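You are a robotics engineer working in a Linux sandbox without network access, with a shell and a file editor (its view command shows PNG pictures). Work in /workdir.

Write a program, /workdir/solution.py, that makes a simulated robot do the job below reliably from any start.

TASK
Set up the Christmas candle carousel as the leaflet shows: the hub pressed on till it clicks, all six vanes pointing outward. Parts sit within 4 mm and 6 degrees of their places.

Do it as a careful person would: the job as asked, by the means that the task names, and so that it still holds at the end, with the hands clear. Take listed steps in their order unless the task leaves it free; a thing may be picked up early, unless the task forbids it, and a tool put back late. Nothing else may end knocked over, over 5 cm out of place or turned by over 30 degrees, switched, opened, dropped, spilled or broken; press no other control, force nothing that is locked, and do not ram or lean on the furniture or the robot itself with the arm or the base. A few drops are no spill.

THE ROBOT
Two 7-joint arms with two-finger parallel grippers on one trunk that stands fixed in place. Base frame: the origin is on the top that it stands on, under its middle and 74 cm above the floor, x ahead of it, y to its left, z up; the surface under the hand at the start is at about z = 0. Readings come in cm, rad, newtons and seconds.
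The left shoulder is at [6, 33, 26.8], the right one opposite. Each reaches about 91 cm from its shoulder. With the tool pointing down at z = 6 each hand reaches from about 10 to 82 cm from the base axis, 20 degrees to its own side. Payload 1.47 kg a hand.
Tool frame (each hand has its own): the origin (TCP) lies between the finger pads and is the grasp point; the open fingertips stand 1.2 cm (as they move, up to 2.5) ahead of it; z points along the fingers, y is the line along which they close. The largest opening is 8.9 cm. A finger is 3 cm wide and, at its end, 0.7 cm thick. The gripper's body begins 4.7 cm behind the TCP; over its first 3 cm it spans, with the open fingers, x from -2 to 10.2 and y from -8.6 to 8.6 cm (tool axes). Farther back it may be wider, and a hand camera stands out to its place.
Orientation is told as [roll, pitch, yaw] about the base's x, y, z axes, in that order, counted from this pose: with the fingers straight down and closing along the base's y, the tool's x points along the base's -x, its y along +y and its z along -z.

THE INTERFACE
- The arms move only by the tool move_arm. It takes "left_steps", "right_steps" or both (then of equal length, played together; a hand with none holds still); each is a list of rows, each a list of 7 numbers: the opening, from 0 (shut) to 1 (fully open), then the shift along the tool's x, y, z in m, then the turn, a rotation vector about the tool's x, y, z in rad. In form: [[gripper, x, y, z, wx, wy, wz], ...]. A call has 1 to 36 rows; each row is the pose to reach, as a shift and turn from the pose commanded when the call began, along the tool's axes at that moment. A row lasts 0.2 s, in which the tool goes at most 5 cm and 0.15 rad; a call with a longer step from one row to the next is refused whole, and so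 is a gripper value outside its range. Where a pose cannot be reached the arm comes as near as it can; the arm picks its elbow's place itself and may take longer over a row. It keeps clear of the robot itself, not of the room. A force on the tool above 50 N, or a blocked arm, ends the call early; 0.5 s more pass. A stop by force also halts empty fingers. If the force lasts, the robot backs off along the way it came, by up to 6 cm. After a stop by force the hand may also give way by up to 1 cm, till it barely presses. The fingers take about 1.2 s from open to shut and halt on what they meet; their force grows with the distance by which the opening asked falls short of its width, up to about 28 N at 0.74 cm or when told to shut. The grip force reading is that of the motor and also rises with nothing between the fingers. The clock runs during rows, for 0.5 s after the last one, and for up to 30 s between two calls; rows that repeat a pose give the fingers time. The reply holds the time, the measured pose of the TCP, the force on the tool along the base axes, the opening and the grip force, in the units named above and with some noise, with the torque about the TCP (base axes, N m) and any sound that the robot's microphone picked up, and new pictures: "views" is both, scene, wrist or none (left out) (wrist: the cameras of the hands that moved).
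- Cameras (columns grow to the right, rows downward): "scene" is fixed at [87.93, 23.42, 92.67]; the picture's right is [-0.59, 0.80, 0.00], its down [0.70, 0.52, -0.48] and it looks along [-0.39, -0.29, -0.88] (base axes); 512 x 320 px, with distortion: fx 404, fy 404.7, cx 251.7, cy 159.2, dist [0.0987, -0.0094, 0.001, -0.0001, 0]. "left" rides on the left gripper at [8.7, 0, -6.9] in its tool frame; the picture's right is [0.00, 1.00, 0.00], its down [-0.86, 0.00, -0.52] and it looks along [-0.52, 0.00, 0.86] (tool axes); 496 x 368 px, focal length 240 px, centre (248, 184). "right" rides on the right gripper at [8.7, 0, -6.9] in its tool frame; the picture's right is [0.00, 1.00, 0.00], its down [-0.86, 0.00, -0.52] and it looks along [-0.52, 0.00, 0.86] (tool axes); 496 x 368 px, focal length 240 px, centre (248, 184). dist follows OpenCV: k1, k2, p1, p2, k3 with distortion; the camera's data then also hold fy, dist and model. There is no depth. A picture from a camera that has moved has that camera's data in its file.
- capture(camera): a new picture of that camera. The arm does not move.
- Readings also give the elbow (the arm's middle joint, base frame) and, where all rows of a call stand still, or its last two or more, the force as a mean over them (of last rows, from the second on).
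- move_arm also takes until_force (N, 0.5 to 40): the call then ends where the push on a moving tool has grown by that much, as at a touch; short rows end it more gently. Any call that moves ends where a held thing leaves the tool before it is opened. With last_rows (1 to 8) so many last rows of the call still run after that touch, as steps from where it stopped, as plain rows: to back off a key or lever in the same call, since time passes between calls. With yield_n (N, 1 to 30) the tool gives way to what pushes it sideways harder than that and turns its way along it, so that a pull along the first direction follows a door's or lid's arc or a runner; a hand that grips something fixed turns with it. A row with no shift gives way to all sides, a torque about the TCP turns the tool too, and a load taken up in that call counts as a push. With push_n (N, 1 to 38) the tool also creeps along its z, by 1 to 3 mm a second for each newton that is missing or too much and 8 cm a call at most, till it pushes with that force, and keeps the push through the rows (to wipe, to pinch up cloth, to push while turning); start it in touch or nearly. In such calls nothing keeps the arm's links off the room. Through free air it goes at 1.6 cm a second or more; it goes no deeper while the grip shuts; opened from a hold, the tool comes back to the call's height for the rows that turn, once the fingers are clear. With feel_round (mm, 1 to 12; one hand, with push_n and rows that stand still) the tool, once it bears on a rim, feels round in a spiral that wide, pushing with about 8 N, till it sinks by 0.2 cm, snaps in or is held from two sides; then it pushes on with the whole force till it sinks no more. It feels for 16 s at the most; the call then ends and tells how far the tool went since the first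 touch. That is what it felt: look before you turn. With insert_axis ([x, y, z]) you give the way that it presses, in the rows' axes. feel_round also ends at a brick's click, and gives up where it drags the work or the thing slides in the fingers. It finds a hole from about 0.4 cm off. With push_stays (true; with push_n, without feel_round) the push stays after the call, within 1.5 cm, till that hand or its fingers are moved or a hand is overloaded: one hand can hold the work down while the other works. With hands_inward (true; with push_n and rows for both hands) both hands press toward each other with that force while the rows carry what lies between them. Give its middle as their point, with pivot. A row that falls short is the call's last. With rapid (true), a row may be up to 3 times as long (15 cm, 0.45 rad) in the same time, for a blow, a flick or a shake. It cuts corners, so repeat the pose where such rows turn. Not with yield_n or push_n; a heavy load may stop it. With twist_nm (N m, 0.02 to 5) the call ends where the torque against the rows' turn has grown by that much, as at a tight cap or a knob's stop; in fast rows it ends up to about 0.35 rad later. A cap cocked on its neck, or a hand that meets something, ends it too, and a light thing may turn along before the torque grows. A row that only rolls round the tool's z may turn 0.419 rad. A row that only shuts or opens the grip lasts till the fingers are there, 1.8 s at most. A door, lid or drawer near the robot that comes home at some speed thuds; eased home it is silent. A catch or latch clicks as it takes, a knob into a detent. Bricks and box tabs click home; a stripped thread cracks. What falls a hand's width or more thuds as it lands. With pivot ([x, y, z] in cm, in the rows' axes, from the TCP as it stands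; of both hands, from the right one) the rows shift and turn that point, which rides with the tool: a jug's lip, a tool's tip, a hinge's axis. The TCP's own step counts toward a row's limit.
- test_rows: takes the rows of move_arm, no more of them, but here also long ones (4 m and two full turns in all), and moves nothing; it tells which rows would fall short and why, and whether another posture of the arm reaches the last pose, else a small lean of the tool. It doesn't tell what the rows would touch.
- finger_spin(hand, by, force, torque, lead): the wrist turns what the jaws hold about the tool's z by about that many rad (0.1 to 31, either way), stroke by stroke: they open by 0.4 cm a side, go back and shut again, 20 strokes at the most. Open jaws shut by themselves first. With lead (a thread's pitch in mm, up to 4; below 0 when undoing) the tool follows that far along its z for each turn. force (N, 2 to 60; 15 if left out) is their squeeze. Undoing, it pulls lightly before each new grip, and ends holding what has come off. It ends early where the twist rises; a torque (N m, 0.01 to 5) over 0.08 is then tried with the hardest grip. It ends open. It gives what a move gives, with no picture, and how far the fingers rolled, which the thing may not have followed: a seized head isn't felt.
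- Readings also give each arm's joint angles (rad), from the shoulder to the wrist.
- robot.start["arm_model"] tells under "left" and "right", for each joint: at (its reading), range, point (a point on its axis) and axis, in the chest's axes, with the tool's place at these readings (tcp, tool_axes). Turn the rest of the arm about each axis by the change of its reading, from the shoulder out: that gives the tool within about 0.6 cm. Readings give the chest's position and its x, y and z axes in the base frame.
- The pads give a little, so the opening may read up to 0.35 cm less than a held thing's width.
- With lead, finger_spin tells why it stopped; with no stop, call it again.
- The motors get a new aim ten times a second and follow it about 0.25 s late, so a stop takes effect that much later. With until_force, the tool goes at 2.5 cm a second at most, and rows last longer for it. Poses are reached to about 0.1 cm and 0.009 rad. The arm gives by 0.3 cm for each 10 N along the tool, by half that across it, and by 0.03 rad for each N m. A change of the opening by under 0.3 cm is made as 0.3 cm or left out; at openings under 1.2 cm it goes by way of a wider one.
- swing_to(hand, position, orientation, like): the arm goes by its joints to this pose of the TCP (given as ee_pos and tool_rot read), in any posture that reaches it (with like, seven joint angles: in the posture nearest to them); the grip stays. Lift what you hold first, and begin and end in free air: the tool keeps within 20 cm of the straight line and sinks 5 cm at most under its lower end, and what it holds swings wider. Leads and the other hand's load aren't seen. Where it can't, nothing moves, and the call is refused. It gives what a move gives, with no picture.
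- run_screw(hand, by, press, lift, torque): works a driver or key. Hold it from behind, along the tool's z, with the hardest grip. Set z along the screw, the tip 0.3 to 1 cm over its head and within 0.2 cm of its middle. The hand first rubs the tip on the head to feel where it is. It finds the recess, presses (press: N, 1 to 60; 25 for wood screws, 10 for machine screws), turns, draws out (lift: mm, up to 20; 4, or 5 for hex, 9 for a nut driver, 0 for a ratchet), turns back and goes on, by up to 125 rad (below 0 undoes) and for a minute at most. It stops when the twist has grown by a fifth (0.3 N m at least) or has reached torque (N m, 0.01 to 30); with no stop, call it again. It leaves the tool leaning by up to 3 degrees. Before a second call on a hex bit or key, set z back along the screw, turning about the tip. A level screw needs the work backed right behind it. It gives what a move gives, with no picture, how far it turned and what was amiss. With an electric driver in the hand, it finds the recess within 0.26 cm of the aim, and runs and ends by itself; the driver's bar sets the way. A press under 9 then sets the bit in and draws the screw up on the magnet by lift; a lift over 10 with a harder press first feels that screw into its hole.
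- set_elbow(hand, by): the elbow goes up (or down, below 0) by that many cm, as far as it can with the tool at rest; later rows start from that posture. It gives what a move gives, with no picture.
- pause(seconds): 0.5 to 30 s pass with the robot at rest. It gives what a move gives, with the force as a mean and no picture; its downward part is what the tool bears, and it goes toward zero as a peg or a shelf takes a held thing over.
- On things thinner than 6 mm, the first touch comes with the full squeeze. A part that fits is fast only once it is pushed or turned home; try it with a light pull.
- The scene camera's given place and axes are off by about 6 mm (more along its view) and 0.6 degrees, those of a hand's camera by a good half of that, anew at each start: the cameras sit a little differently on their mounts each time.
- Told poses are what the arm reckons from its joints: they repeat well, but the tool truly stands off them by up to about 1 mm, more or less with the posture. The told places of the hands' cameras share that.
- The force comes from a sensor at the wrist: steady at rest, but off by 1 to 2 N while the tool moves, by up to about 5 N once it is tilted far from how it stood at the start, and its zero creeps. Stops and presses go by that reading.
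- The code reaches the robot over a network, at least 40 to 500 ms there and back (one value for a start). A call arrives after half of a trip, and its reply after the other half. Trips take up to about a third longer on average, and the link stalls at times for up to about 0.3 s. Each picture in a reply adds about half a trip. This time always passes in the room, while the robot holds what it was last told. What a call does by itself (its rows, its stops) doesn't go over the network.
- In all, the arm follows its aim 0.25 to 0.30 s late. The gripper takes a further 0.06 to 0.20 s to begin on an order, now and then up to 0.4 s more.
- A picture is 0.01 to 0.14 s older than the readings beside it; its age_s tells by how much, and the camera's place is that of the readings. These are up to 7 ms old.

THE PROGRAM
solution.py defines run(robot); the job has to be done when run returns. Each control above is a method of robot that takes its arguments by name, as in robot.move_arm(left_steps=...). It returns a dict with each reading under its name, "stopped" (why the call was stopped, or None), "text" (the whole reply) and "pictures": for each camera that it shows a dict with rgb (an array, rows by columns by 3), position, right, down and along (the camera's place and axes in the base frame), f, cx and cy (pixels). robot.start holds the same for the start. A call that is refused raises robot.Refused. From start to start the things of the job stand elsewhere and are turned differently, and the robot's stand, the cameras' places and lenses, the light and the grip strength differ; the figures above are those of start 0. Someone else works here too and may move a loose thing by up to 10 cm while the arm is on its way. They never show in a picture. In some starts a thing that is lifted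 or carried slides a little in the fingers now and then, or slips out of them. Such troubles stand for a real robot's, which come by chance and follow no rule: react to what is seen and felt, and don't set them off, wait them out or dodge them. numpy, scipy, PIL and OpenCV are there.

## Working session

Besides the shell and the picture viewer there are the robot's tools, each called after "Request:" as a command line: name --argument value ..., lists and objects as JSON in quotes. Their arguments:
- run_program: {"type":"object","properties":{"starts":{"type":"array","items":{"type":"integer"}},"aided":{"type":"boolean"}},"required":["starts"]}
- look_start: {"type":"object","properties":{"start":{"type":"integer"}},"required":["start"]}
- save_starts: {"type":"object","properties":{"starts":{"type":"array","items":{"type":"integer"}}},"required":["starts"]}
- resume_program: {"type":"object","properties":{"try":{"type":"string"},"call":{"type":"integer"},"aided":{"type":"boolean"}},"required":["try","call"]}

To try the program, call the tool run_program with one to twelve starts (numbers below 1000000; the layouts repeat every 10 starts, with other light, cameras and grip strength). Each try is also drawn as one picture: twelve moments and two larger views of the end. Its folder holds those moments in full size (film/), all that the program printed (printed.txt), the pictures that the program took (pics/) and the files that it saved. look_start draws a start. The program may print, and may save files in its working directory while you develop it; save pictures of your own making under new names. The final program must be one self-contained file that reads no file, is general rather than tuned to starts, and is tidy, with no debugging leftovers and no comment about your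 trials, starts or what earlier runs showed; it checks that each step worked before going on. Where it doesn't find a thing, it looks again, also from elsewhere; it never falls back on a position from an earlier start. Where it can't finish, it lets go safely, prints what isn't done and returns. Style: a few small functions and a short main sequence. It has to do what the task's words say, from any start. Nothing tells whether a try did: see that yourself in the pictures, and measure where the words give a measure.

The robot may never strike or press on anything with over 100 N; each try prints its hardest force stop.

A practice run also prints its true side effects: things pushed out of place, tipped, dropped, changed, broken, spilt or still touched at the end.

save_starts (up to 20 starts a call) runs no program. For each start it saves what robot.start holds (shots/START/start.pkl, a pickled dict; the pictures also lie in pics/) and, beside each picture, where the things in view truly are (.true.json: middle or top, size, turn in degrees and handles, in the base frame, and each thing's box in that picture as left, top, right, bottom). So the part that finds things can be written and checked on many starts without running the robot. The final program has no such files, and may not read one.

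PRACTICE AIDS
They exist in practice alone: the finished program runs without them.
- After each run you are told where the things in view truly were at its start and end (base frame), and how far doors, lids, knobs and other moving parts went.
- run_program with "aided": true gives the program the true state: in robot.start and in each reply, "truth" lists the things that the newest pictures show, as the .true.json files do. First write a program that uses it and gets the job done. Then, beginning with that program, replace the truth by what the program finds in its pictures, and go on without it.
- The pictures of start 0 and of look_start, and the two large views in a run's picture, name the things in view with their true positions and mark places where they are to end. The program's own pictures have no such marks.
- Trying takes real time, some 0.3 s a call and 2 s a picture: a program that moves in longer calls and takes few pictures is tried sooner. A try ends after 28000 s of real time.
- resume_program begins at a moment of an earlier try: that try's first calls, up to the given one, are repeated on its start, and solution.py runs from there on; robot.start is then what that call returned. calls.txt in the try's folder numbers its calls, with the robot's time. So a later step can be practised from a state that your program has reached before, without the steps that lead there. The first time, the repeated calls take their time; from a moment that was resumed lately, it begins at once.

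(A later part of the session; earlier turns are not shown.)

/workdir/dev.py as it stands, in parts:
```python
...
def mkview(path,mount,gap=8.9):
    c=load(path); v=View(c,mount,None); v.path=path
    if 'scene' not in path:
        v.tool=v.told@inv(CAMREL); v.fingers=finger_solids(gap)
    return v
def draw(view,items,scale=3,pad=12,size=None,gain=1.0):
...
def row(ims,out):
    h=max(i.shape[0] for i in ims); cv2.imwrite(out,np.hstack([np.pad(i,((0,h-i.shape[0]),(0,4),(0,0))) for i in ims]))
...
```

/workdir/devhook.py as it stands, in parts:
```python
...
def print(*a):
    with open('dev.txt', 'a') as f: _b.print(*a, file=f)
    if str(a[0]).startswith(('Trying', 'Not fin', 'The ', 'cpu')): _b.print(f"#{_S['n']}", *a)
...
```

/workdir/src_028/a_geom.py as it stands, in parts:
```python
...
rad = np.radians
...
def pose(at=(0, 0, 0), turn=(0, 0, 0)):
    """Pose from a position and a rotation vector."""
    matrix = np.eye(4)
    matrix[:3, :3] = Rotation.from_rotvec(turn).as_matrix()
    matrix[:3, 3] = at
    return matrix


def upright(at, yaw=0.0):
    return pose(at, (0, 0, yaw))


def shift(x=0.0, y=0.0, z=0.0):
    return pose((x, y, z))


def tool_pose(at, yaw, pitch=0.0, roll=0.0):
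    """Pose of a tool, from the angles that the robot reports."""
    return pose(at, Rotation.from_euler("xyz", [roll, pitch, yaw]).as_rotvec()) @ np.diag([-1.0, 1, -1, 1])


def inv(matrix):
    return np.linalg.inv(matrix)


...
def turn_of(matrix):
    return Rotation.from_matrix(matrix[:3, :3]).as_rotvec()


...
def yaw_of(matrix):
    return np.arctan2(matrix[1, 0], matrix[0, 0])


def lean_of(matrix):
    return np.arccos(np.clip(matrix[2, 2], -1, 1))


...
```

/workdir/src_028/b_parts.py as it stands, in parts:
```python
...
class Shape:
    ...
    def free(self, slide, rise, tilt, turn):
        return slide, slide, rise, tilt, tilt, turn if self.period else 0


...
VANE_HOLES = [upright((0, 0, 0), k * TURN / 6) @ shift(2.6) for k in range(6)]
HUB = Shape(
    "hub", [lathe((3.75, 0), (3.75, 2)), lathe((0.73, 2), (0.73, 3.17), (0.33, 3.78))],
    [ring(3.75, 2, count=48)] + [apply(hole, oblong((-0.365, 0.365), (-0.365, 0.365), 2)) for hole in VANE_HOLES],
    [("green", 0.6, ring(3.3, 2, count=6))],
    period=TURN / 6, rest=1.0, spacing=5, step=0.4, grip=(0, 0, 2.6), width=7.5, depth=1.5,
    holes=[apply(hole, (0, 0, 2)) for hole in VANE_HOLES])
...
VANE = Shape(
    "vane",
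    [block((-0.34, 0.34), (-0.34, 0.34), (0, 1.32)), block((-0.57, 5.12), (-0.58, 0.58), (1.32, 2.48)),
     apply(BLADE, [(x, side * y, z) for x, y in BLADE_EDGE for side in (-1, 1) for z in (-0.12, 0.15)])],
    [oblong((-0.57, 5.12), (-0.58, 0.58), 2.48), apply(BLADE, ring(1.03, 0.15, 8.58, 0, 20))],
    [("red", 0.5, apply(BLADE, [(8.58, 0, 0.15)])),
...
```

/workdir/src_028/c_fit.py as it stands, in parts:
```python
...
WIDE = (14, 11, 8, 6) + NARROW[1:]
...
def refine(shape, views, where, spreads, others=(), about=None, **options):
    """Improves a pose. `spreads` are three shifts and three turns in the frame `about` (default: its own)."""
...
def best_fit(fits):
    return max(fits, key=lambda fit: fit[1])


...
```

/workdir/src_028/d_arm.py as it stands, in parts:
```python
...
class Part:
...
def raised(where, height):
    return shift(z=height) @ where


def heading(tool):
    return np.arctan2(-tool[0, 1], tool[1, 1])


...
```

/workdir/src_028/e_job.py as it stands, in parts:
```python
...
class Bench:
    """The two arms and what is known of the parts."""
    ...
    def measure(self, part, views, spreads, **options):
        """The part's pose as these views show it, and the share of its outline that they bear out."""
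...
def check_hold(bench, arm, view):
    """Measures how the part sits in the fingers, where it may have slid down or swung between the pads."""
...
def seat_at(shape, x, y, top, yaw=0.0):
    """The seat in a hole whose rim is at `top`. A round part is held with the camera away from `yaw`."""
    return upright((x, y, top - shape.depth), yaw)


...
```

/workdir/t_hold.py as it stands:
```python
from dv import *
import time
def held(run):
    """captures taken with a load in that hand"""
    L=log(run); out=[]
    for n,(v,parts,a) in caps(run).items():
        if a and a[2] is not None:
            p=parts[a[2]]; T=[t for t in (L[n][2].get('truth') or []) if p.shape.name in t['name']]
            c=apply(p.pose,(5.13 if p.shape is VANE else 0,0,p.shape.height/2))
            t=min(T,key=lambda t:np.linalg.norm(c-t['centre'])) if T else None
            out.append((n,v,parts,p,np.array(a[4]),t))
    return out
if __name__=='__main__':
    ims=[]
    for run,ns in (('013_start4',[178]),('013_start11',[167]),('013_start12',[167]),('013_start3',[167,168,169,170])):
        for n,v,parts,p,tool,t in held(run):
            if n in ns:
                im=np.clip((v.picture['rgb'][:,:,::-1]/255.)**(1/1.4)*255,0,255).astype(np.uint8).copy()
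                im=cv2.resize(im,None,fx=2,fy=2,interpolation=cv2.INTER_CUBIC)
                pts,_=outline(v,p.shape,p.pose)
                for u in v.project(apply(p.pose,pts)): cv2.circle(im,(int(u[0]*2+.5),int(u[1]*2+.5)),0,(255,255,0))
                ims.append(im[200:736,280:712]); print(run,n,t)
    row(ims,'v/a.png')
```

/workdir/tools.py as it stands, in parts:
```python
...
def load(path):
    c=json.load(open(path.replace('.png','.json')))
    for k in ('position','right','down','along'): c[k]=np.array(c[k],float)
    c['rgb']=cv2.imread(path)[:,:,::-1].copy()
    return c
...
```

View /workdir/v/f3.png

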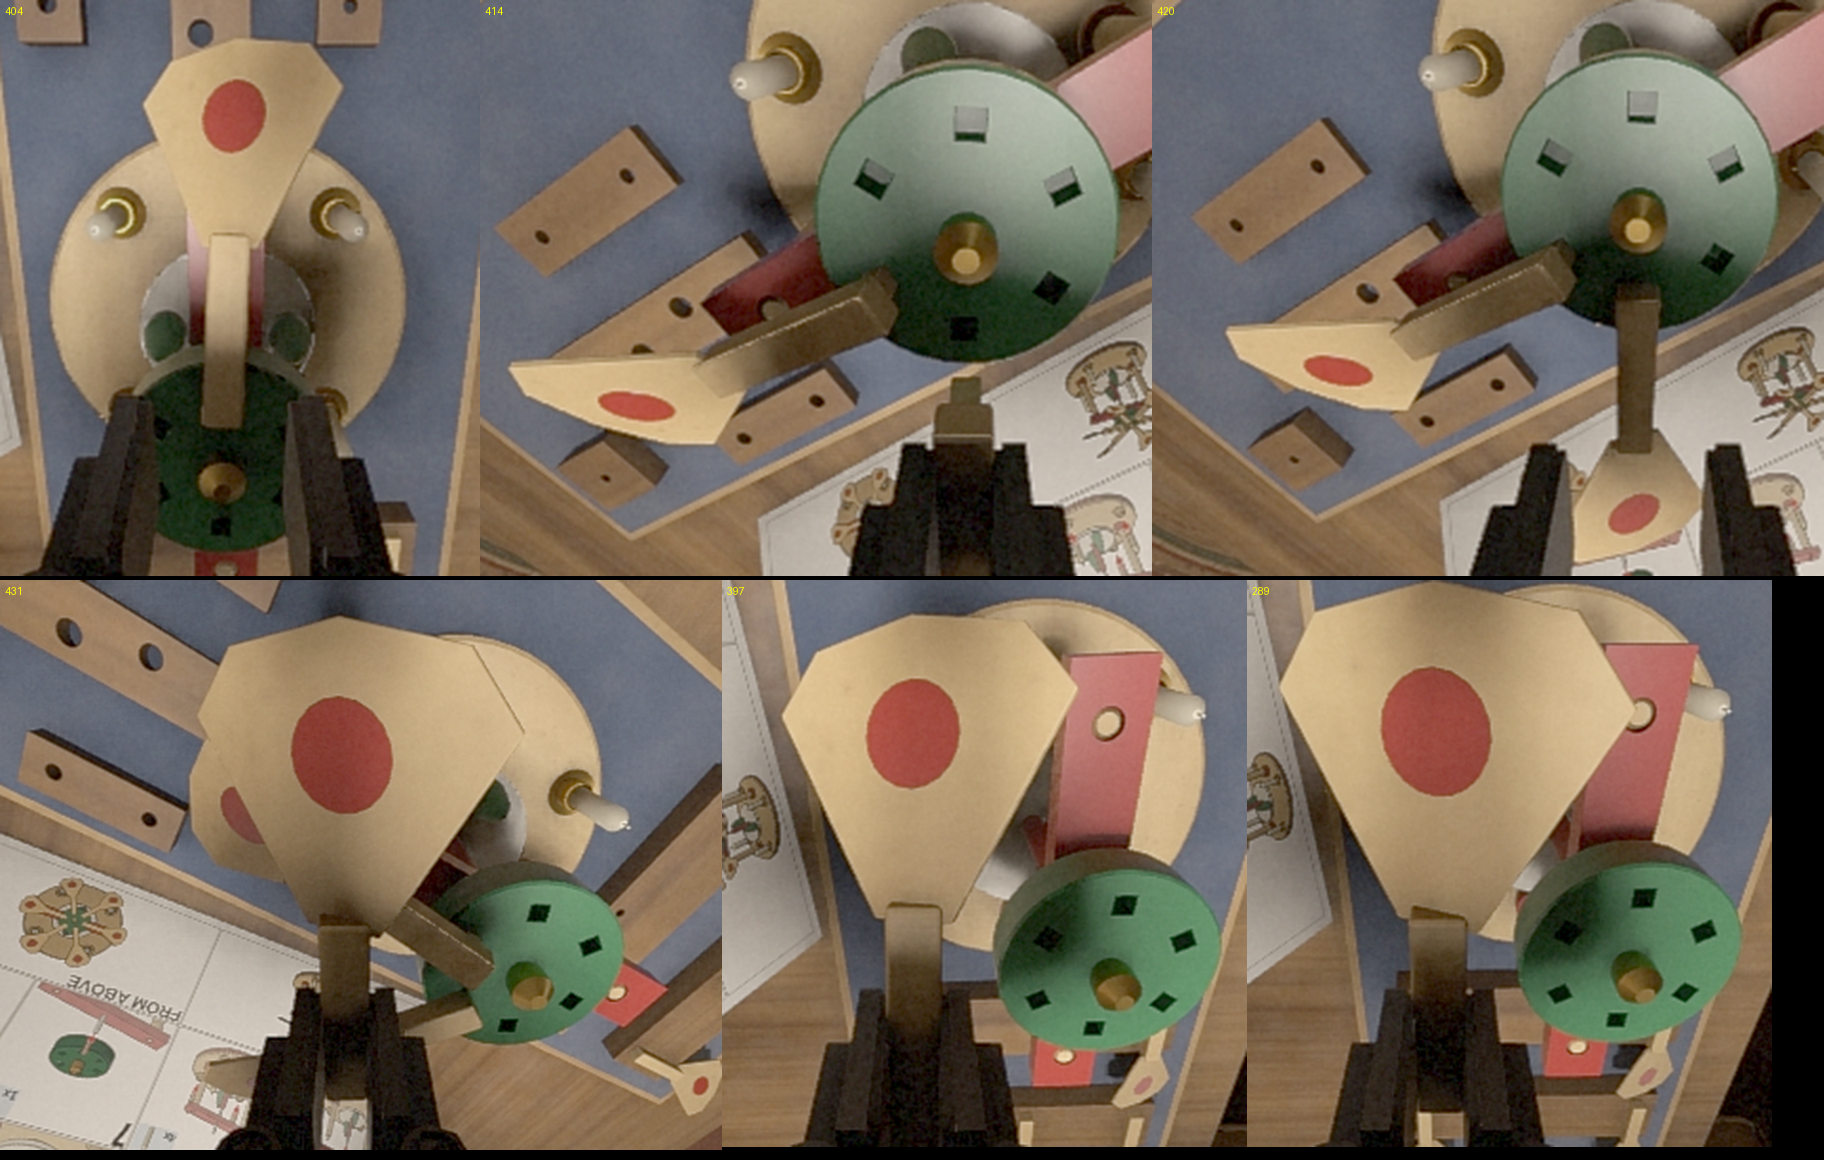

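Request:
run_program --starts '[7433]' --aided true

```text
start 7433: the program ran to its end; ended at 717 s after 306 calls; force stops 0; side effects: none; picture: runs/029_start7433/film.png
truly, at the start (base frame, cm): white turntable middle [39.3, 21.7, 10.0], turned 90.0 degrees; wooden fir tree middle [53.8, 4.5, 4.3], turned 90.0 degrees; wooden fir tree middle [53.8, 11.5, 4.3], turned 90.0 degrees; turned pillar middle [36.8, 4.5, 8.7], turned 90.0 degrees; turned pillar middle [36.8, 11.0, 8.7], turned 90.0 degrees; red cross beam middle [60.8, 15.5, 1.7], turned 90.0 degrees; short ivory candle middle [45.3, 3.0, 4.6], turned 90.0 degrees; short ivory candle middle [46.5, 7.5, 4.6], turned 90.0 degrees; short ivory candle middle [45.3, 12.0, 4.6], turned 90.0 degrees; short ivory candle middle [46.5, 16.5, 4.6], turned 90.0 degrees; wooden vane middle [58.3, -35.1, 4.0], turned -90.0 degrees; wooden vane middle [48.3, -35.1, 4.0], turned -90.0 degrees; wooden vane middle [38.3, -35.1, 4.0], turned -90.0 degrees; wooden vane middle [58.3, -48.1, 4.0], turned -90.0 degrees; wooden vane middle [48.3, -48.1, 4.0], turned -90.0 degrees; wooden vane middle [38.3, -48.1, 4.0], turned -90.0 degrees
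truly, at the end (base frame, cm): white turntable middle [46.6, -13.5, 11.9], turned 91.0 degrees; wooden fir tree middle [50.2, -13.5, 8.4], turned -180.0 degrees; wooden fir tree middle [43.0, -13.6, 8.4], turned 167.0 degrees; turned pillar middle [46.5, -21.0, 10.4], turned -31.0 degrees; turned pillar middle [46.7, -6.0, 10.4], turned 90.0 degrees; red cross beam middle [46.6, -13.5, 16.9], turned 90.0 degrees; short ivory candle middle [53.0, -20.1, 6.6], turned -1.0 degrees; short ivory candle middle [53.1, -7.1, 6.6], turned 150.0 degrees; short ivory candle middle [40.2, -7.0, 6.6], turned 60.0 degrees; short ivory candle middle [40.1, -20.0, 6.6], turned 59.0 degrees; wooden vane middle [53.4, -9.7, 21.1], turned 29.0 degrees; wooden vane middle [46.8, -5.8, 21.1], turned 89.0 degrees; wooden vane middle [40.0, -9.5, 21.1], turned 149.0 degrees; wooden vane middle [53.2, -17.5, 21.1], turned -31.0 degrees; wooden vane middle [39.8, -17.3, 21.1], turned -151.0 degrees; wooden vane middle [46.5, -21.2, 21.1], turned -91.0 degrees
#209 The hub has clicked.
#304 The carousel is set up.
#306 cpu 56.085064485
```

```bash
cd /workdir && cat dv.py dev.py | head -120; sed -n '/The hub has clicked/,$p' runs/029_start7433/dev.txt | head -40 | cut -c1-230; grep -E "^calib" runs/029_start7433/dev.txt
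```

```text
from dev import *
NAMES={s.name:s for s in [BASE,*KIT]}
def caps(run):
    """(call number, view, parts, arm state) for each capture of a run"""
    d=f"/workdir/runs/{run}"
    pics=[p for p in sorted(glob.glob(d+'/pics/*.png')) if not os.path.basename(p).startswith('000')]
    calls=[int(l.split()[0]) for l in open(d+'/calls.txt') if 'capture' in l and l.split()[0].isdigit()]
    out={}
    for n,p in zip(calls[-len(pics):],pics):
        f=f'{d}/st{n-1:03d}.pkl'
        if not os.path.exists(f): continue
        st=pickle.load(open(f,'rb')); parts=[]
        for nm,w,*rest in st['parts']:
            q=Part(NAMES[nm],np.array(w)); q.seated=rest[0]; parts.append(q)
        if 'scene' in p: out[n]=(mkview(p,np.zeros(6)),parts,None); continue
        a=st['arms']['right' in os.path.basename(p)]
        v=View(load(p),np.array(a[0]),np.array(a[4]),a[5]); v.path=p
        out[n]=(v,parts,a)
    return out
def log(run):
    f=open(f"/workdir/runs/{run}/log.pkl",'rb');L={}
    while True:
        try: n,name,kw,r=pickle.load(f); L[n]=(name,kw,r)
        except EOFError: return L
import sys,glob,os,json,pickle
from tools import load,sheet,tri,onz
ns={}
for f in sorted(glob.glob('/workdir/src/*.py')): exec(compile(open(f).read(),f,'exec'),globals())
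CAMREL=np.eye(4); CAMREL[:3,:3]=np.column_stack([(0,1,0),(-.8558,0,-.5173),(-.5173,0,.8558)]); CAMREL[:3,3]=(8.68,0,-6.97)
class Sh:
    def __init__(s,solids,marks=()): s.solids=[Solid(c) for c in solids]; s.marks=list(marks)
def mkview(path,mount,gap=8.9):
    c=load(path); v=View(c,mount,None); v.path=path
    if 'scene' not in path:
        v.tool=v.told@inv(CAMREL); v.fingers=finger_solids(gap)
    return v
def draw(view,items,scale=3,pad=12,size=None,gain=1.0):
    im=np.clip((view.picture['rgb'][:,:,::-1]/255.)**(1/gain)*255,0,255).astype(np.uint8)
    im=cv2.resize(im,None,fx=scale,fy=scale,interpolation=cv2.INTER_CUBIC); allp=[]
    for it in items:
        p,n=outline(view,*it); uv=(view.project(apply(it[1],p))+.5)*scale-.5; allp.append(uv)
        for u in uv: cv2.circle(im,(int(round(u[0])),int(round(u[1]))),1 if scale>3 else 0,(255,255,0),-1)
    uv=np.vstack(allp)
    if len(uv)==0: return im[:50,:50]
    a=np.maximum(uv.min(0)-pad*scale,0).astype(int);b=(uv.max(0)+pad*scale).astype(int)
    im=im[a[1]:b[1],a[0]:b[0]]
    if size:
        k=min(size[0]/im.shape[1],size[1]/im.shape[0]); im=cv2.resize(im,None,fx=k,fy=k,interpolation=cv2.INTER_AREA if k<1 else cv2.INTER_CUBIC)
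    return im
def rect(view,origin,ux,uy,xr,yr,ppc=40,gain=1.6,lab=(0,0)):
    xs=np.arange(xr[0],xr[1],1/ppc);ys=np.arange(yr[1],yr[0],-1/ppc)
    P=np.array(origin)+xs[None,:,None]*np.array(ux)+ys[:,None,None]*np.array(uy)
    uv=view.project(P).astype(np.float32)
    im=cv2.remap(np.ascontiguousarray(view.picture['rgb'][:,:,::-1]),uv[...,0],uv[...,1],cv2.INTER_CUBIC)
    im=np.clip((im/255.)**(1/gain)*255,0,255).astype(np.uint8)
    for y in range(int(np.ceil(yr[0])),int(yr[1])+1):
        r=int((yr[1]-y)*ppc); cv2.putText(im,str(y),(0,r+4),0,.4,(0,255,255))
        for x in range(int(np.ceil(xr[0])),int(xr[1])+1): cv2.circle(im,(int((x-xr[0])*ppc),r),1,(255,255,0) if x else (0,255,0),-1)
    return im
def side(view,xy,z0,xr,yr,**k):
    d=np.r_[np.array(xy)-view.camera()[:2,3],0];d/=np.linalg.norm(d)
    return rect(view,(*xy,z0),np.cross(d,(0,0,1)),(0,0,1),xr,yr,**k)
def row(ims,out):
    h=max(i.shape[0] for i in ims); cv2.imwrite(out,np.hstack([np.pad(i,((0,h-i.shape[0]),(0,4),(0,0))) for i in ims]))
np.set_printoptions(precision=3,suppress=True,linewidth=160)
The hub has clicked.
PICK #210 vane right [ 48.2  -30.09   2.3 ] yaw-90.1 tilt[0. 0.]
   #212 t528 r {'until_force': 8} [48.18, -31.53, 12.43] F[0.2, 0.5, 0.3] g2.96 el[11.09, -32.82, 56.1] j7 1.614 
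  #213 fit vane [ 48.19 -30.04   2.3 ] yaw-90.2 tilt[0. 0.] moved[-0.05 -0.01  0.  ] [ 0.   0.  -0.1] share 0.77 TRUE-est [0.13 0.07 0.  ] yaw-90.0 tilt0
  #213 fit vane [ 48.19 -30.04   2.3 ] yaw-90.2 tilt[0. 0.] moved[-0.05 -0.01  0.  ] [ 0.   0.  -0.1] share 0.77 TRUE-est [0.13 0.07 0.  ] yaw-90.0 tilt0
   #214 t530 r {'until_force': 6} [48.18, -31.51, 10.44] F[-0.1, 0.5, 0.2] g2.96 el[12.3, -32.6, 55.91] j7 1.606 
   #215 t533 r {'until_force': 6} [48.2, -31.54, 6.44] F[0.2, 0.5, 0.3] g2.96 el[15.0, -31.9, 55.21] j7 1.581 
  #220 fit hub [ 46.52 -13.5   19.07] yaw89.8 tilt[0.4 0.3] moved[ 0.06  0.04 -0.03] [ 0.5 -0.7 -0.1] share 0.76
  #220 fit vane [ 39.95 -13.49  24.11] yaw89.6 tilt[0.5 0.8] moved[0.04 0.05 0.04] [ 0.6 -0.1  0. ] share 0.55 TRUE-est [ 0.1  -0.06 -0.04] yaw90.0 tilt1
  hold #220 [ 0.06 -0.01  0.02] [ 0.6  0.1 -0. ] TRUE-est [ 0.1  -0.06 -0.04] yaw90.0 tilt1
   #222 t552 r {'until_force': 6} [46.63, -9.36, 23.82] F[0.3, 0.7, 0.7] g1.2 el[10.41, -30.49, 56.1] j7 -1.038 stopped in row 25 (right hand): touch
  release #222 at [ 46.59 -10.81  19.7 ] yaw90.0 tilt[0.5 0.1]
  #225 fit vane [ 46.53 -10.85  19.65] yaw89.8 tilt[-0.3  1.1] moved[-0.04  0.07 -0.05] [-0.8  1.  -0.2] share 0.66 TRUE-est [ 0.06 -0.12 -0.15] yaw90.0 tilt3
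  inplace True vane off[ 0.05  0.01 -0.09] [-0.7  0.8  0. ]
PICK #225 vane right [ 38.15 -30.14   2.3 ] yaw-90.1 tilt[0. 0.]
   #227 t562 r {'until_force': 8} [38.17, -31.65, 12.36] F[0.0, 0.7, 0.1] g2.8 el[1.39, -37.69, 55.79] j7 -1.356 
  #228 fit vane [ 38.17 -30.07   2.3 ] yaw-90.0 tilt[0. 0.] moved[-0.07  0.01  0.  ] [0.  0.  0.1] share 0.86 TRUE-est [0.14 0.1  0.  ] yaw-90.0 tilt0
  #228 fit vane [ 38.17 -30.07   2.3 ] yaw-90.0 tilt[0. 0.] moved[-0.07  0.01  0.  ] [0.  0.  0.1] share 0.86 TRUE-est [0.14 0.1  0.  ] yaw-90.0 tilt0
   #229 t563 r {'until_force': 6} [38.15, -31.56, 10.41] F[0.0, 0.7, 0.1] g2.8 el[2.91, -37.1, 56.12] j7 -1.365 
   #230 t566 r {'until_force': 6} [38.19, -31.58, 6.41] F[0.0, 0.4, -0.1] g2.8 el[6.5, -35.39, 56.5] j7 -1.403 
   #234 t576 r {'until_force': 8} [43.03, -11.43, 28.2] F[0.0, 0.6, 0.0] g1.2 el[6.1, -32.2, 56.6] j7 1.033 
  #235 fit hub [ 46.57 -13.51  19.04] yaw89.7 tilt[-0.6  0.9] moved[-0.01 -0.04 -0.03] [-1.   0.6 -0. ] share 0.75
  #235 fit vane [ 44.21 -12.19  24.09] yaw149.7 tilt[1.1 0.2] moved[0.08 0.04 0.03] [ 0.4 -0.5 -0. ] share 0.65 TRUE-est [ 0.18 -0.01 -0.07] yaw150.0 tilt2
  hold #235 [-0.04  0.01 -0.01] [-0.4 -0.5  0. ] TRUE-est [ 0.18 -0.01 -0.07] yaw150.0 tilt2
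   #237 t583 r {'until_force': 6} [43.0, -11.39, 23.82] F[-0.1, 0.7, 0.5] g1.2 el[6.2, -32.09, 56.6] j7 1.056 stopped in row 23 (right hand): touch
  release #237 at [ 44.33 -12.18  19.76] yaw149.7 tilt[-1.   0.6]
  #240 fit vane [ 44.32 -12.19  19.73] yaw150.0 tilt[-1.7  0.8] moved[-0.    0.02 -0.03] [-0.2  0.7  0.3] share 0.85 TRUE-est [ 0.07  0.01 -0.16] yaw150.0 tilt3
  inplace True vane off[-0.01  0.    0.05] [-0.6  0.9  0.3]
PICK #240 vane right [ 58.18 -30.04   2.3 ] yaw-89.9 tilt[0. 0.]
   #241 t588 swing_to [43.04, -11.39, 29.82] el[5.9, -32.6, 56.59] J[0.464, -0.175, 0.073, 2.028, -0.017, 1.281, 1.07] 
   #243 t593 r {'until_force': 8} [58.19, -31.6, 12.46] F[0.0, 0.4, 0.2] g2.8 el[19.42, -30.69, 53.32] j7 1.527 
  #244 fit vane [ 58.16 -30.03   2.3 ] yaw-90.0 tilt[0. 0.] moved[-0.02 -0.02  0.  ] [ 0.   0.  -0.2] share 0.74 TRUE-est [0.14 0.06 0.  ] yaw-90.0 tilt0
  #244 fit vane [ 58.16 -30.03   2.3 ] yaw-90.0 tilt[0. 0.] moved[-0.02 -0.02  0.  ] [ 0.   0.  -0.2] share 0.74 TRUE-est [0.14 0.06 0.  ] yaw-90.0 tilt0
   #245 t595 r {'until_force': 6} [58.09, -31.5, 10.35] F[0.1, 0.4, 0.2] g2.8 el[20.28, -30.52, 52.8] j7 1.518 
   #246 t597 r {'until_force': 6} [58.13, -31.52, 6.36] F[0.0, 0.4, 0.4] g2.8 el[22.19, -30.12, 51.58] j7 1.506 
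  #250 fit hub [ 46.56 -13.48  19.03] yaw89.4 tilt[-0.3  0.6] moved[ 0.03  0.01 -0.01] [ 0.3 -0.3 -0.4] share 0.84
  #250 fit vane [43.25 -7.74 23.88] yaw29.8 tilt[-0.9  0.4] moved[-0.01  0.08  0.02] [ 0.2 -0.4 -0. ] share 0.62 TRUE-est [ 0.02 -0.02 -0.13] yaw30.0 tilt1
  hold #250 [-0.01 -0.06  0.04] [0.2 0.4 0. ] TRUE-est [ 0.02 -0.02 -0.13] yaw30.0 tilt1
   #252 t614 r {'until_force': 6} [50.24, -11.44, 23.86] F[0.0, 0.2, 0.6] g1.2 el[12.7, -29.69, 55.6] j7 -0.044 stopped in row 25 (right hand): touch
  release #252 at [ 48.9  -12.16  19.72] yaw29.2 tilt[-0.2  0.6]
calib left [ 0.21 -0.38  0.13 -0.29 -0.2  -0.19] [ 46.77 -13.61   1.  ] yaw-0.1 tilt[-0.  0.]
calib right [ 0.22 -0.15 -0.02 -0.11  0.46 -0.17] [ 46.66 -13.52   1.  ] yaw0.0 tilt[-0.   0.1]
```

```bash
cd /workdir && cat > t_7433.py <<'EOF'
from dv import *
st=pickle.load(open(sorted(glob.glob('runs/029_start7433/st*.pkl'))[-1],'rb'))
mount=np.array(st['arms'][1][0])
def P(w): return f"{w[:3,3].round(2)} yaw{np.degrees(yaw_of(w)):.1f} tilt{np.degrees(w[:2,2]).round(1)}"
def V(n,gap): return mkview(f'runs/028_start7433/pics/{n}_right.png',mount,gap)
class B:
    def __init__(s,parts): s.parts=parts; s.base=None
    around=Bench.around; measure=Bench.measure
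if __name__=='__main__':
    hub=Part(HUB,upright((46.75,-13.58,19.05),rad(90)))
    ims=[]
    for n in (289,296,301,307,312,317,322,328,333,340,397):
        v=V(n,1.2)
        vane=Part(VANE,v.tool@inv(tool_pose(VANE.grip,0)))
        b=B([hub,vane])
        w,sh=b.measure(hub,[v],HUB.free(0.1,0.03,0.01,0.05)); hub.pose=w
        w2,sh2=refine(HUB,[v],w,HUB.free(0.3,0.3,0.05,0.05),b.around(hub))
        pads=v.tool@shift(z=1.2)
        wv,sv=b.measure(vane,[v],(0.05,0.12,0.05,0.02,0.04,0.002),about=pads)
        wv2,sv2=refine(VANE,[v],wv,(0.3,0.12,0.5,0.02,0.1,0.002),about=pads,reaches=WIDE)
        h=inv(v.tool)@wv@tool_pose(VANE.grip,0);h2=inv(v.tool)@wv2@tool_pose(VANE.grip,0)
        print(n,'tool',v.tool[:3,3].round(2),f'{np.degrees(heading(v.tool)):.1f} lean {180-np.degrees(lean_of(v.tool)):.1f}','| hub',P(w),f'{sh:.2f}','| free',P(w2),f'{sh2:.2f}')
        print('     hold',h[:3,3].round(2),np.degrees(turn_of(h)).round(1),f'{sv:.2f}','| free',h2[:3,3].round(2),np.degrees(turn_of(h2)).round(1),f'{sv2:.2f}')
        if n in(289,296,340): ims.append(draw(v,[(HUB,w,b.around(hub)),(VANE,wv,())],scale=4,size=(620,800),gain=1.4))
    row(ims,'v/f4.png')
EOF
python3 t_7433.py
```

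```text
289 tool [ 40.24 -12.01  28.21] -90.4 lean 0.9 | hub [ 46.72 -13.5   19.03] yaw90.2 tilt[ 0.2 -0.1] 0.79 | free [ 46.72 -13.5   19.03] yaw90.2 tilt[ 0.3 -0.2] 0.79
     hold [ 0.01  0.02 -0.  ] [-0.  -0.6  0. ] 0.31 | free [ 0.2  -0.01 -0.05] [-0.2  3.7  0. ] 0.41
296 tool [ 40.17 -12.24  27.71] -89.8 lean 6.2 | hub [ 46.74 -13.48  19.02] yaw89.0 tilt[ 0.3 -0.5] 0.80 | free [ 46.76 -13.5   18.99] yaw89.1 tilt[ 0.2 -0.5] 0.81
     hold [-0.02 -0.02 -0.01] [0.  0.5 0. ] 0.34 | free [-0.01 -0.01 -0.16] [0.1 1.4 0. ] 0.39
301 tool [ 40.29 -12.08  27.69] -90.8 lean 7.0 | hub [ 46.75 -13.51  19.02] yaw89.0 tilt[ 0.1 -0.6] 0.80 | free [ 46.75 -13.52  19.01] yaw89.0 tilt[ 0.  -0.6] 0.81
     hold [ 0.03 -0.01 -0.01] [-0.  -1.5 -0. ] 0.28 | free [-0.03 -0.   -0.23] [-0.1 -0.  -0. ] 0.39
307 tool [ 40.27 -12.13  27.67] -90.8 lean 6.9 | hub [ 46.74 -13.51  19.01] yaw88.7 tilt[ 0.1 -0.7] 0.81 | free [ 46.75 -13.52  18.99] yaw88.7 tilt[-0.1 -0.6] 0.82
     hold [ 0.02  0.   -0.01] [-0.1 -1.3 -0. ] 0.31 | free [-0.01  0.   -0.23] [-0.1  0.1 -0. ] 0.45
312 tool [ 40.3  -12.16  27.7 ] -90.8 lean 6.7 | hub [ 46.76 -13.52  19.01] yaw88.5 tilt[ 0.1 -0.6] 0.83 | free [ 46.75 -13.51  19.02] yaw88.5 tilt[ 0.1 -0.6] 0.82
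     hold [ 0.01 -0.01 -0.02] [-0.1 -0.9  0. ] 0.34 | free [ 0.02 -0.   -0.21] [0.  0.2 0. ] 0.39
317 tool [ 40.34 -12.14  27.64] -91.3 lean 6.4 | hub [ 46.75 -13.5   19.01] yaw88.8 tilt[ 0.2 -0.6] 0.82 | free [ 46.75 -13.51  19.  ] yaw88.9 tilt[ 0.2 -0.5] 0.82
     hold [ 0.   -0.01 -0.02] [-0.1 -0.7 -0. ] 0.34 | free [-0.04 -0.   -0.15] [-0.1  0.4 -0. ] 0.42
322 tool [ 40.3  -12.13  27.67] -90.7 lean 6.4 | hub [ 46.75 -13.52  19.  ] yaw88.4 tilt[ 0.2 -0.6] 0.81 | free [ 46.76 -13.53  18.99] yaw88.4 tilt[ 0.2 -0.6] 0.80
     hold [ 0.   -0.01 -0.01] [-0.  -0.3  0. ] 0.35 | free [-0.09 -0.   -0.12] [0.  0.7 0. ] 0.43
328 tool [ 40.28 -12.15  27.58] -91.1 lean 6.6 | hub [ 46.74 -13.52  19.  ] yaw88.7 tilt[ 0.3 -0.7] 0.81 | free [ 46.74 -13.53  18.99] yaw88.7 tilt[ 0.3 -0.7] 0.82
     hold [ 0.02 -0.01 -0.01] [-0.  -1.2 -0. ] 0.34 | free [-0.16 -0.   -0.32] [ 0.   1.1 -0. ] 0.33
333 tool [ 40.33 -12.11  27.69] -90.6 lean 6.6 | hub [ 46.75 -13.5   18.99] yaw88.1 tilt[ 0.2 -0.6] 0.80 | free [ 46.76 -13.51  18.98] yaw88.2 tilt[ 0.2 -0.6] 0.80
     hold [ 0.   -0.02 -0.01] [-0.  -0.6  0. ] 0.36 | free [-0.06 -0.01 -0.15] [-0.1  0.4  0. ] 0.41
340 tool [ 40.4  -12.2   27.67] -91.4 lean 9.4 | hub [ 46.74 -13.54  19.  ] yaw87.1 tilt[ 0.2 -0.5] 0.83 | free [ 46.73 -13.53  19.01] yaw87.0 tilt[ 0.3 -0.6] 0.83
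     hold [-0.  0.  0.] [ 0.   0.4 -0. ] 0.32 | free [0.02 0.   0.  ] [0.  0.3 0. ] 0.32
397 tool [ 40.27 -11.7   28.17] -93.1 lean 0.7 | hub [ 46.69 -13.55  19.  ] yaw86.2 tilt[ 0.2 -0.4] 0.75 | free [ 46.69 -13.54  19.01] yaw86.1 tilt[ 0.3 -0.3] 0.75
     hold [0.05 0.04 0.  ] [-0.  -1.7  0. ] 0.37 | free [ 0.22 -0.01 -0.31] [-0.   0.8  0. ] 0.42
```

View /workdir/v/f4.png

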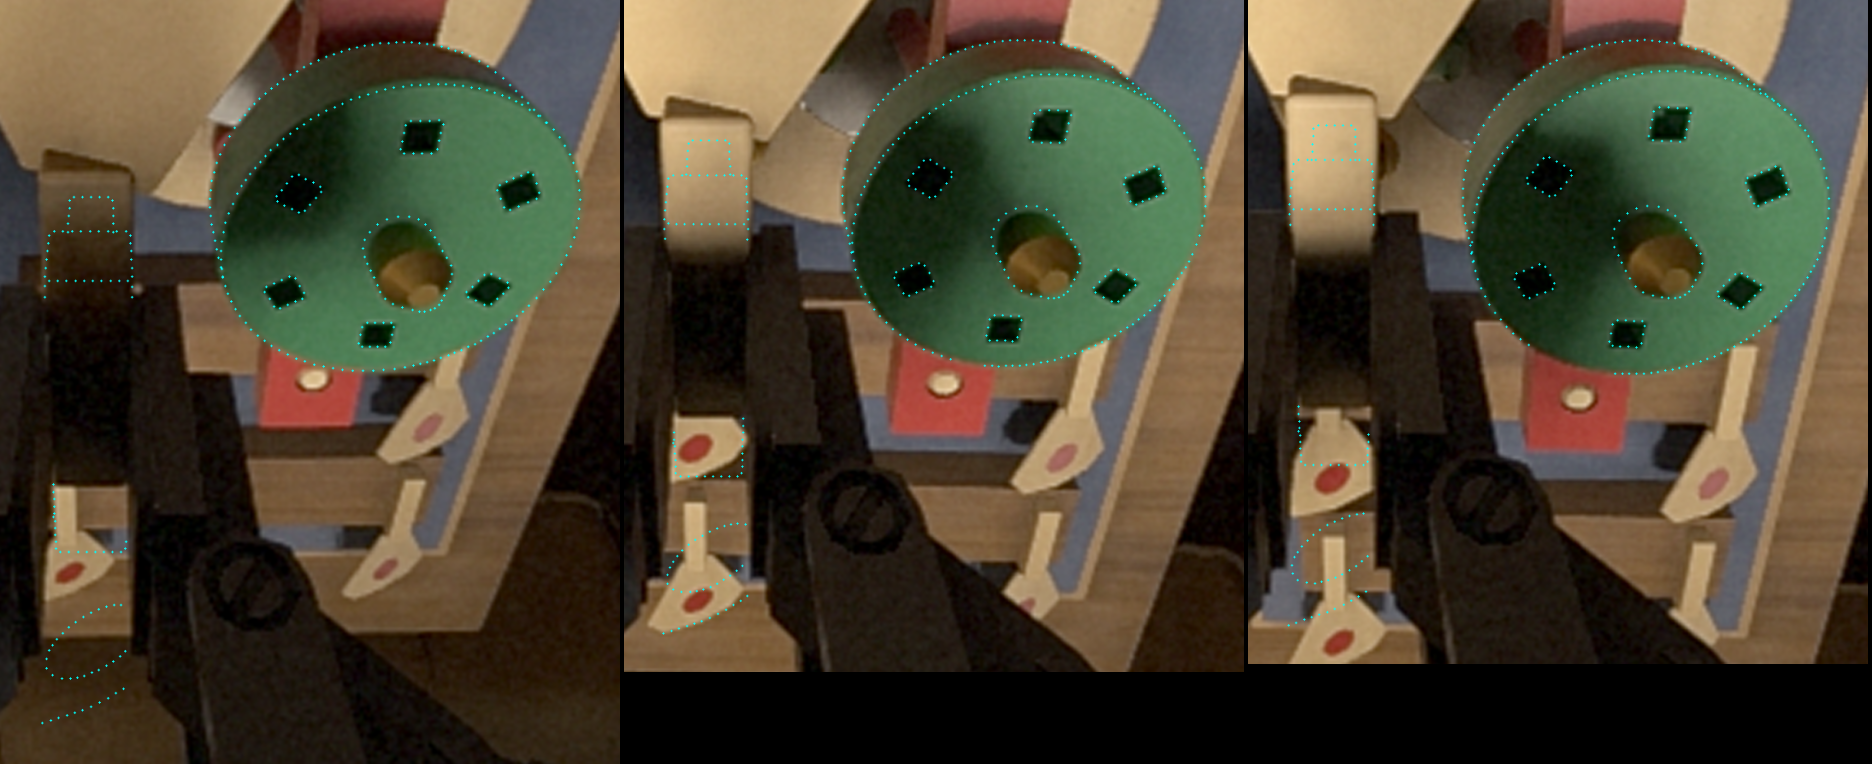

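```bash
cd /workdir && cat > t_7433b.py <<'EOF'
from t_7433 import *
G=tool_pose(VANE.grip,np.pi)
class A: pass
def H(tool,w):
    h=inv(tool)@w@G; return f"{h[:3,3].round(2)} {np.degrees(turn_of(h)).round(1)}"
if __name__=='__main__':
    hub=Part(HUB,upright((46.75,-13.58,19.05),rad(90)))
    ims=[]; hold=inv(G)
    for n in (289,296,301,307,312,317,322,328,333,340,397):
        v=V(n,1.2)
        if n==397: hold=inv(G)
        vane=Part(VANE,v.tool@hold); b=B([hub,vane])
        hub.pose,_=b.measure(hub,[v],HUB.free(0.1,0.03,0.01,0.05))
        pads=v.tool@shift(z=1.2)
        w0,s0=b.measure(vane,[v],(0.05,0.12,0.05,0.02,0.04,0.002),about=pads)
        a=A(); a.load=vane; a.pose=v.tool; a.hold=hold
        check_hold(b,a,v); hold=a.hold
        s1=refine(VANE,[v],vane.pose,(1e-3,)*6,b.around(vane),reaches=(1.5,))[1]
        fits=[refine(VANE,[v],raised(pads@pose(turn=(0,rad(sw),0))@shift(x)@inv(pads)@v.tool@inv(G),-sl),(0.4,0.12,0.5,0.02,0.1,0.01),b.around(vane),about=pads,reaches=WIDE) for sw in (-16,-9,-4,0,4,9,16) for sl in (-0.4,0,0.5) for x in (-0.5,0,0.5)]
        wf,sf=best_fit(fits)
        print(n,'narrow',H(v.tool,w0),f'{s0:.2f}','| used',H(v.tool,vane.pose),f'{s1:.2f}','| free',H(v.tool,wf),f'{sf:.2f}', '| foot used-free', (inv(wf)@vane.pose)[:3,3].round(2))
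        if n in(289,296,397): ims+=[draw(v,[(VANE,vane.pose,())],scale=4,size=(420,800),gain=1.6)]
        if n in(296,): ims+=[draw(v,[(VANE,wf,())],scale=4,size=(420,800),gain=1.6)]
    row(ims,'v/f4.png')
EOF
python3 t_7433b.py
```

```text
289 narrow [0.03 0.01 0.  ] [-0.2  0.3  0. ] 0.62 | used [0.03 0.01 0.  ] [-0.2  0.3  0. ] 0.61 | free [ 0.05 -0.   -0.01] [-0.3  0.2  0.1] 0.63 | foot used-free [-0.01 -0.   -0.01]
296 narrow [ 0.04 -0.04  0.  ] [-0.9  0.1  0. ] 0.59 | used [ 0.04 -0.04  0.  ] [-0.9  0.1  0. ] 0.59 | free [ 0.05 -0.04  0.01] [-0.5 -0.1  0.3] 0.65 | foot used-free [ 0.01 -0.04  0.  ]
301 narrow [ 0.05 -0.05 -0.01] [-1.3 -0.   0. ] 0.59 | used [ 0.05 -0.05 -0.01] [-1.3 -0.   0. ] 0.60 | free [ 0.06 -0.04 -0.03] [-0.7 -0.1  0.3] 0.63 | foot used-free [-0.01 -0.05 -0.02]
307 narrow [ 0.05 -0.05 -0.02] [-1.5  0.1  0. ] 0.64 | used [ 0.05 -0.05 -0.02] [-1.5  0.1  0. ] 0.64 | free [ 0.05 -0.03 -0.01] [-0.4 -0.1  0.4] 0.63 | foot used-free [ 0.01 -0.07  0.01]
312 narrow [ 0.05 -0.06 -0.03] [-1.6 -0.   0. ] 0.62 | used [ 0.05 -0.06 -0.03] [-1.6 -0.   0. ] 0.63 | free [ 0.05 -0.03 -0.02] [-0.4 -0.2  0.4] 0.64 | foot used-free [ 0.01 -0.07  0.01]
317 narrow [ 0.05 -0.06 -0.03] [-1.7 -0.   0. ] 0.63 | used [ 0.05 -0.06 -0.03] [-1.7 -0.   0. ] 0.64 | free [ 0.06 -0.03 -0.02] [-0.5 -0.3  0.3] 0.65 | foot used-free [ 0.01 -0.07  0.  ]
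322 narrow [ 0.05 -0.06 -0.03] [-1.8  0.   0. ] 0.63 | used [ 0.05 -0.06 -0.03] [-1.8  0.   0. ] 0.63 | free [ 0.05 -0.03 -0.02] [-0.5 -0.2  0.3] 0.64 | foot used-free [ 0.01 -0.07  0.01]
328 narrow [ 0.05 -0.06 -0.04] [-1.7 -0.1  0. ] 0.61 | used [ 0.05 -0.06 -0.04] [-1.7 -0.1  0. ] 0.61 | free [ 0.08 -0.04 -0.06] [-0.7 -0.3  0.3] 0.65 | foot used-free [-0.02 -0.05 -0.02]
333 narrow [ 0.13 -0.07  0.  ] [-2. -2.  0.] 0.68 | used [ 0.13 -0.07  0.  ] [-2. -2.  0.] 0.67 | free [ 0.14 -0.03  0.04] [-0.5 -2.5  0.3] 0.67 | foot used-free [ 0.02 -0.08  0.02]
340 narrow [ 0.13 -0.06  0.01] [-1.9 -2.1  0. ] 0.69 | used [ 0.13 -0.06  0.01] [-1.9 -2.1  0. ] 0.69 | free [ 0.15 -0.02  0.04] [-0.4 -2.6  0.3] 0.69 | foot used-free [ 0.02 -0.08  0.01]
397 narrow [ 0.    0.02 -0.  ] [-0.5 -0.7  0. ] 0.23 | used [ 0.22 -0.03  0.34] [ -0.4 -12.6  -0.1] 0.47 | free [ 0.85 -0.03 -0.67] [ -0.5 -19.3   0.3] 0.67 | foot used-free [ 0.22  0.01 -1.3 ]
```

View /workdir/v/f4.png

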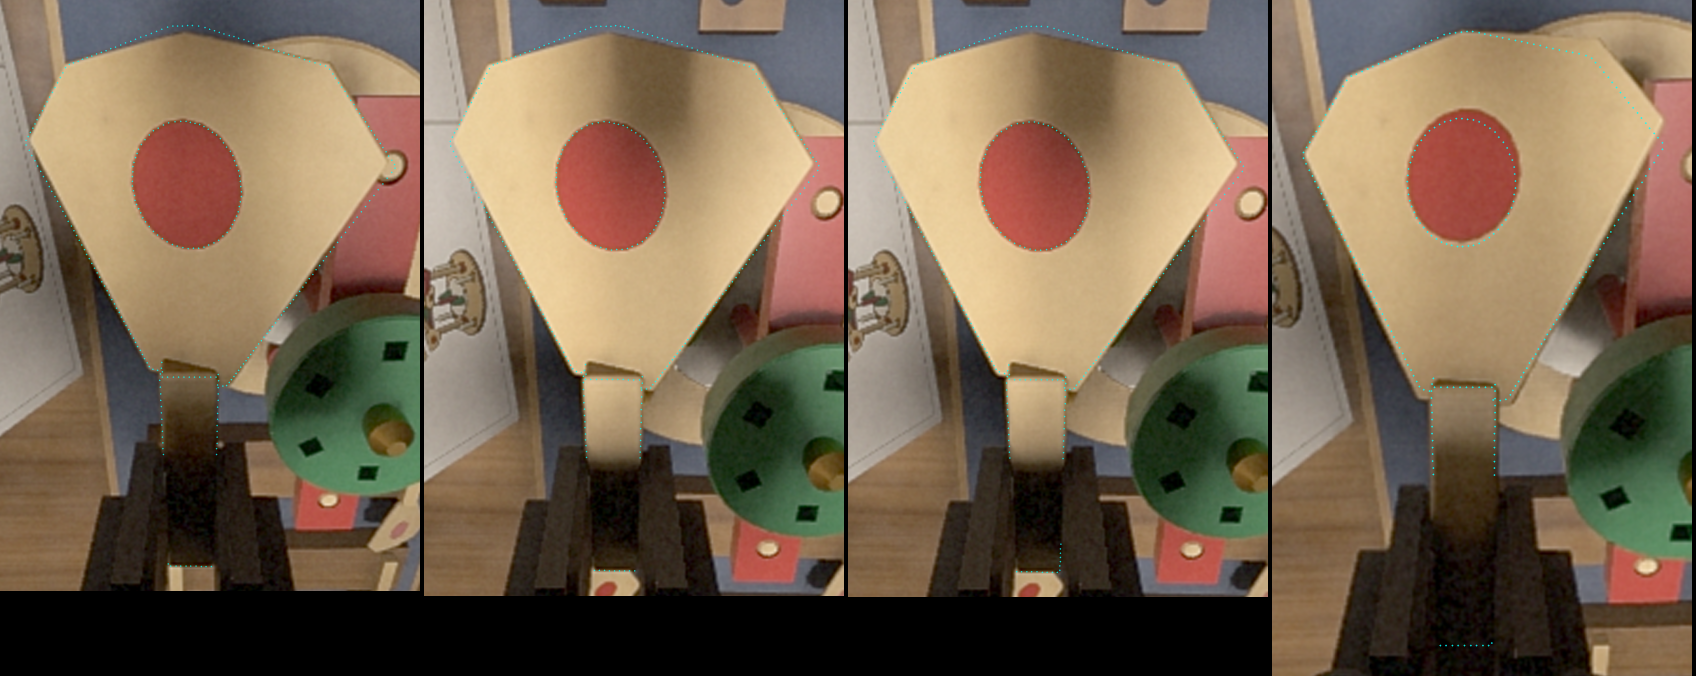

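```bash
cd /workdir && cat > t_7433c.py <<'EOF'
from t_7433b import *
hub=Part(HUB,upright((46.72,-13.5,19.03),rad(90.2)))
for n in (296,301,307,333,340):
    v=V(n,1.2)
    goal=raised(hub.pose@VANE_HOLES[0]@seat_at(VANE,0,0,2.0)@shift(-2.6,6.5),4.32)
    print(n,'believed',H(v.tool,goal))
    vane=Part(VANE,v.tool@inv(G)); b=B([hub,vane]); hub.pose,_=b.measure(hub,[v],HUB.free(0.1,0.03,0.01,0.05))
hub=Part(HUB,upright((46.72,-13.5,19.03),rad(90.2)))
v=V(289,1.2); pads=v.tool@shift(z=1.2)
vane=Part(VANE,v.tool@inv(G)); b=B([hub,vane])
w0,s0=b.measure(vane,[v],(0.05,0.12,0.05,0.02,0.04,0.002),about=pads); print(H(v.tool,w0),s0)
for slide,swing in product((0,0.7),[0,-3.5,3.5,-9,9,-16,16]):
    g=raised(pads@pose(turn=(0,rad(swing),0))@inv(pads)@w0,-slide)
    w,s=refine(VANE,[v],g,(0.06,0.12,0.5,0.02,0.08,0.002),b.around(vane),about=pads,reaches=WIDE[2:])
    print(slide,swing,H(v.tool,w),round(s,2))
for n in (281,390):
    v=V(n,2.8); print(n,v.tool[:3,3].round(2),np.degrees(heading(v.tool)).round(1))
EOF
python3 t_7433c.py; cat t_hold2.py | head -60; cat t_vane3.py | head -50
```

```text
296 believed [ 0.26  0.03 -0.4 ] [-1.8 -6.  -0.1]
301 believed [ 0.21 -0.03 -0.44] [-2.4 -6.   0. ]
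307 believed [ 0.23 -0.01 -0.44] [-2.4 -5.9  0.1]
333 believed [ 0.24 -0.06 -0.41] [-2.4 -5.5  0.5]
340 believed [ 0.42 -0.12 -0.4 ] [-2.3 -8.4  0.2]
[0.03 0.01 0.  ] [-0.2  0.3  0. ] 0.6232991750633559
0 0 [0.06 0.   0.  ] [-0.2 -0.1  0. ] 0.62
0 -3.5 [0.06 0.   0.  ] [-0.2 -0.1  0. ] 0.61
0 3.5 [ 0.05  0.   -0.  ] [-0.3  0.   0. ] 0.61
0 -9 [0.06 0.   0.  ] [-0.2 -0.2  0. ] 0.6
0 9 [ 0.03 -0.   -0.01] [-0.7  0.6 -0. ] 0.61
0 -16 [ 0.22  0.03 -0.4 ] [-0.4 -5.6  0. ] 0.59
0 16 [-0.31 -0.02  0.03] [-0.4 16.1  0. ] 0.16
0.7 0 [0.06 0.   0.  ] [-0.2 -0.1  0. ] 0.61
0.7 -3.5 [0.07 0.01 0.  ] [-0.2 -0.3  0. ] 0.58
0.7 3.5 [ 0.03 -0.    0.  ] [-0.4  0.3  0. ] 0.62
0.7 -9 [0.09 0.01 0.  ] [-0.  -0.6 -0. ] 0.59
0.7 9 [0.01 0.   0.02] [-0.4  0.5  0. ] 0.54
0.7 -16 [ 0.11 -0.02  0.03] [-0.3 -1.3  0. ] 0.52
0.7 16 [-0.29  0.02  0.72] [-0.5 10.8 -0. ] 0.3
281 [ 48.09 -31.53  12.34] 89.8
390 [ 47.88 -32.79  12.39] 93.2
from t_hold import *
rng=np.random.default_rng(0)
def fit(p,v,parts,tool,start):
    others=[(o.shape,o.pose) for o in parts if o is not p and o.shape is not BASE and np.linalg.norm((o.pose-start)[:2,3])<16]
    pads=tool@shift(z=1.2); spin=.03 if p.shape in(TURNTABLE,HUB) else .002
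    w0,s0=refine(p.shape,[v],start,(.05,.12,.05,.02,.004,spin),others,about=tool)
    F=[]
    for dz,t in product((0,.7),(0,-8,8,-17,17)):
        w=raised(pads@pose(turn=(0,rad(t),0))@inv(pads)@start,-dz)
        F.append(refine(p.shape,[v],w,(.06,.12,.5,.02,.08,spin),others,about=pads,reaches=WIDE[2:]))
    w1,s1=max(F,key=lambda f:f[1])
    return w0,s0,w1,s1
R={}
for run in ('013_start3','013_start13','013_start7','013_start4','013_start6','013_start11','013_start12'):
    seen=set()
    for n,v,parts,p,tool,t in held(run):
        k=parts.index(p)
        if k in seen or (run[9:] not in('3','13','7') and not(t and t['tilt']>5)): continue
        seen.add(k)
        w0,s0,w1,s1=fit(p,v,parts,tool,p.pose); d=tool[:3,:3].T@(w1-w0)[:3,3]
        line_=f"{run[9:]} {p.shape.name[:4]} s{s0:.2f}/{s1:.2f} d{d[[0,2]].round(2)} {np.degrees(angle_between(w0,w1)):.0f}"
        if t and t['tilt']>5: print(line_,'true',t['tilt'],t['foot_top_z'],w1[:3,3]); continue
        for dz,a in((.4,0),(.8,3),(.1,-8),(.3,12)):
            pads=tool@shift(z=1.2); st=inv(pads@pose(turn=(0,rad(a),0))@inv(pads))@raised(w0,dz)
            u0,q0,u1,q1=fit(p,v,parts,tool,st); u=u1 if q1>q0+.1 else u0; e=(u-w0)[:3,3]
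            line_+=f" | {'W' if u is u1 else 'n'} {np.hypot(*e[:2]):.2f} {e[2]:+.2f} {np.degrees(angle_between(u,w0)):.0f}"
        print(line_,flush=True)
from dv import *
D=pickle.load(open('v/vanes.pkl','rb'))
def droop(w): return -np.degrees(np.arcsin(w[2,0]))
ims=[]
for run,n,first,path,mount,tool,w,oth,t in D:
    if not(run=='014_start15' and n in(287,317) or run=='014_start19' and n==299): continue
    v=View(load(path),mount,tool,1.2);others=[(NAMES[a],b) for a,b in oth]
    pads=tool@shift(z=1.2)
    w0,s0=refine(VANE,[v],w,(.05,.12,.05,.02,.04,.002),others,about=pads)
    F=[refine(VANE,[v],pads@pose(turn=(0,rad(a),0))@inv(pads)@w0,(.06,.12,.5,.02,.08,.002),others,about=pads,reaches=WIDE[2:]) for a in (-12,-8,-4,-2,0,2,4,8,12)]
    print(run,n,t,'\n',[(round(s,2),round(droop(W),1),round(t['centre'][2]-apply(W,(5.13,0,VANE.height/2))[2],2)) for W,s in F])
    w3=max(F,key=lambda f:f[1])[0]
    im=np.clip((v.picture['rgb'][:,:,::-1]/255.)**(1/1.4)*255,0,255).astype(np.uint8).copy();im=cv2.resize(im,None,fx=2,fy=2,interpolation=cv2.INTER_CUBIC)
    for W,c in((w0,(255,255,0)),(w3,(0,255,0))):
        for u in v.project(apply(W,outline(v,VANE,W,others)[0])): cv2.circle(im,(int(u[0]*2+.5),int(u[1]*2+.5)),1,c,-1)
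    ims.append(im[:,250:750])
row(ims,'v/a.png')
```

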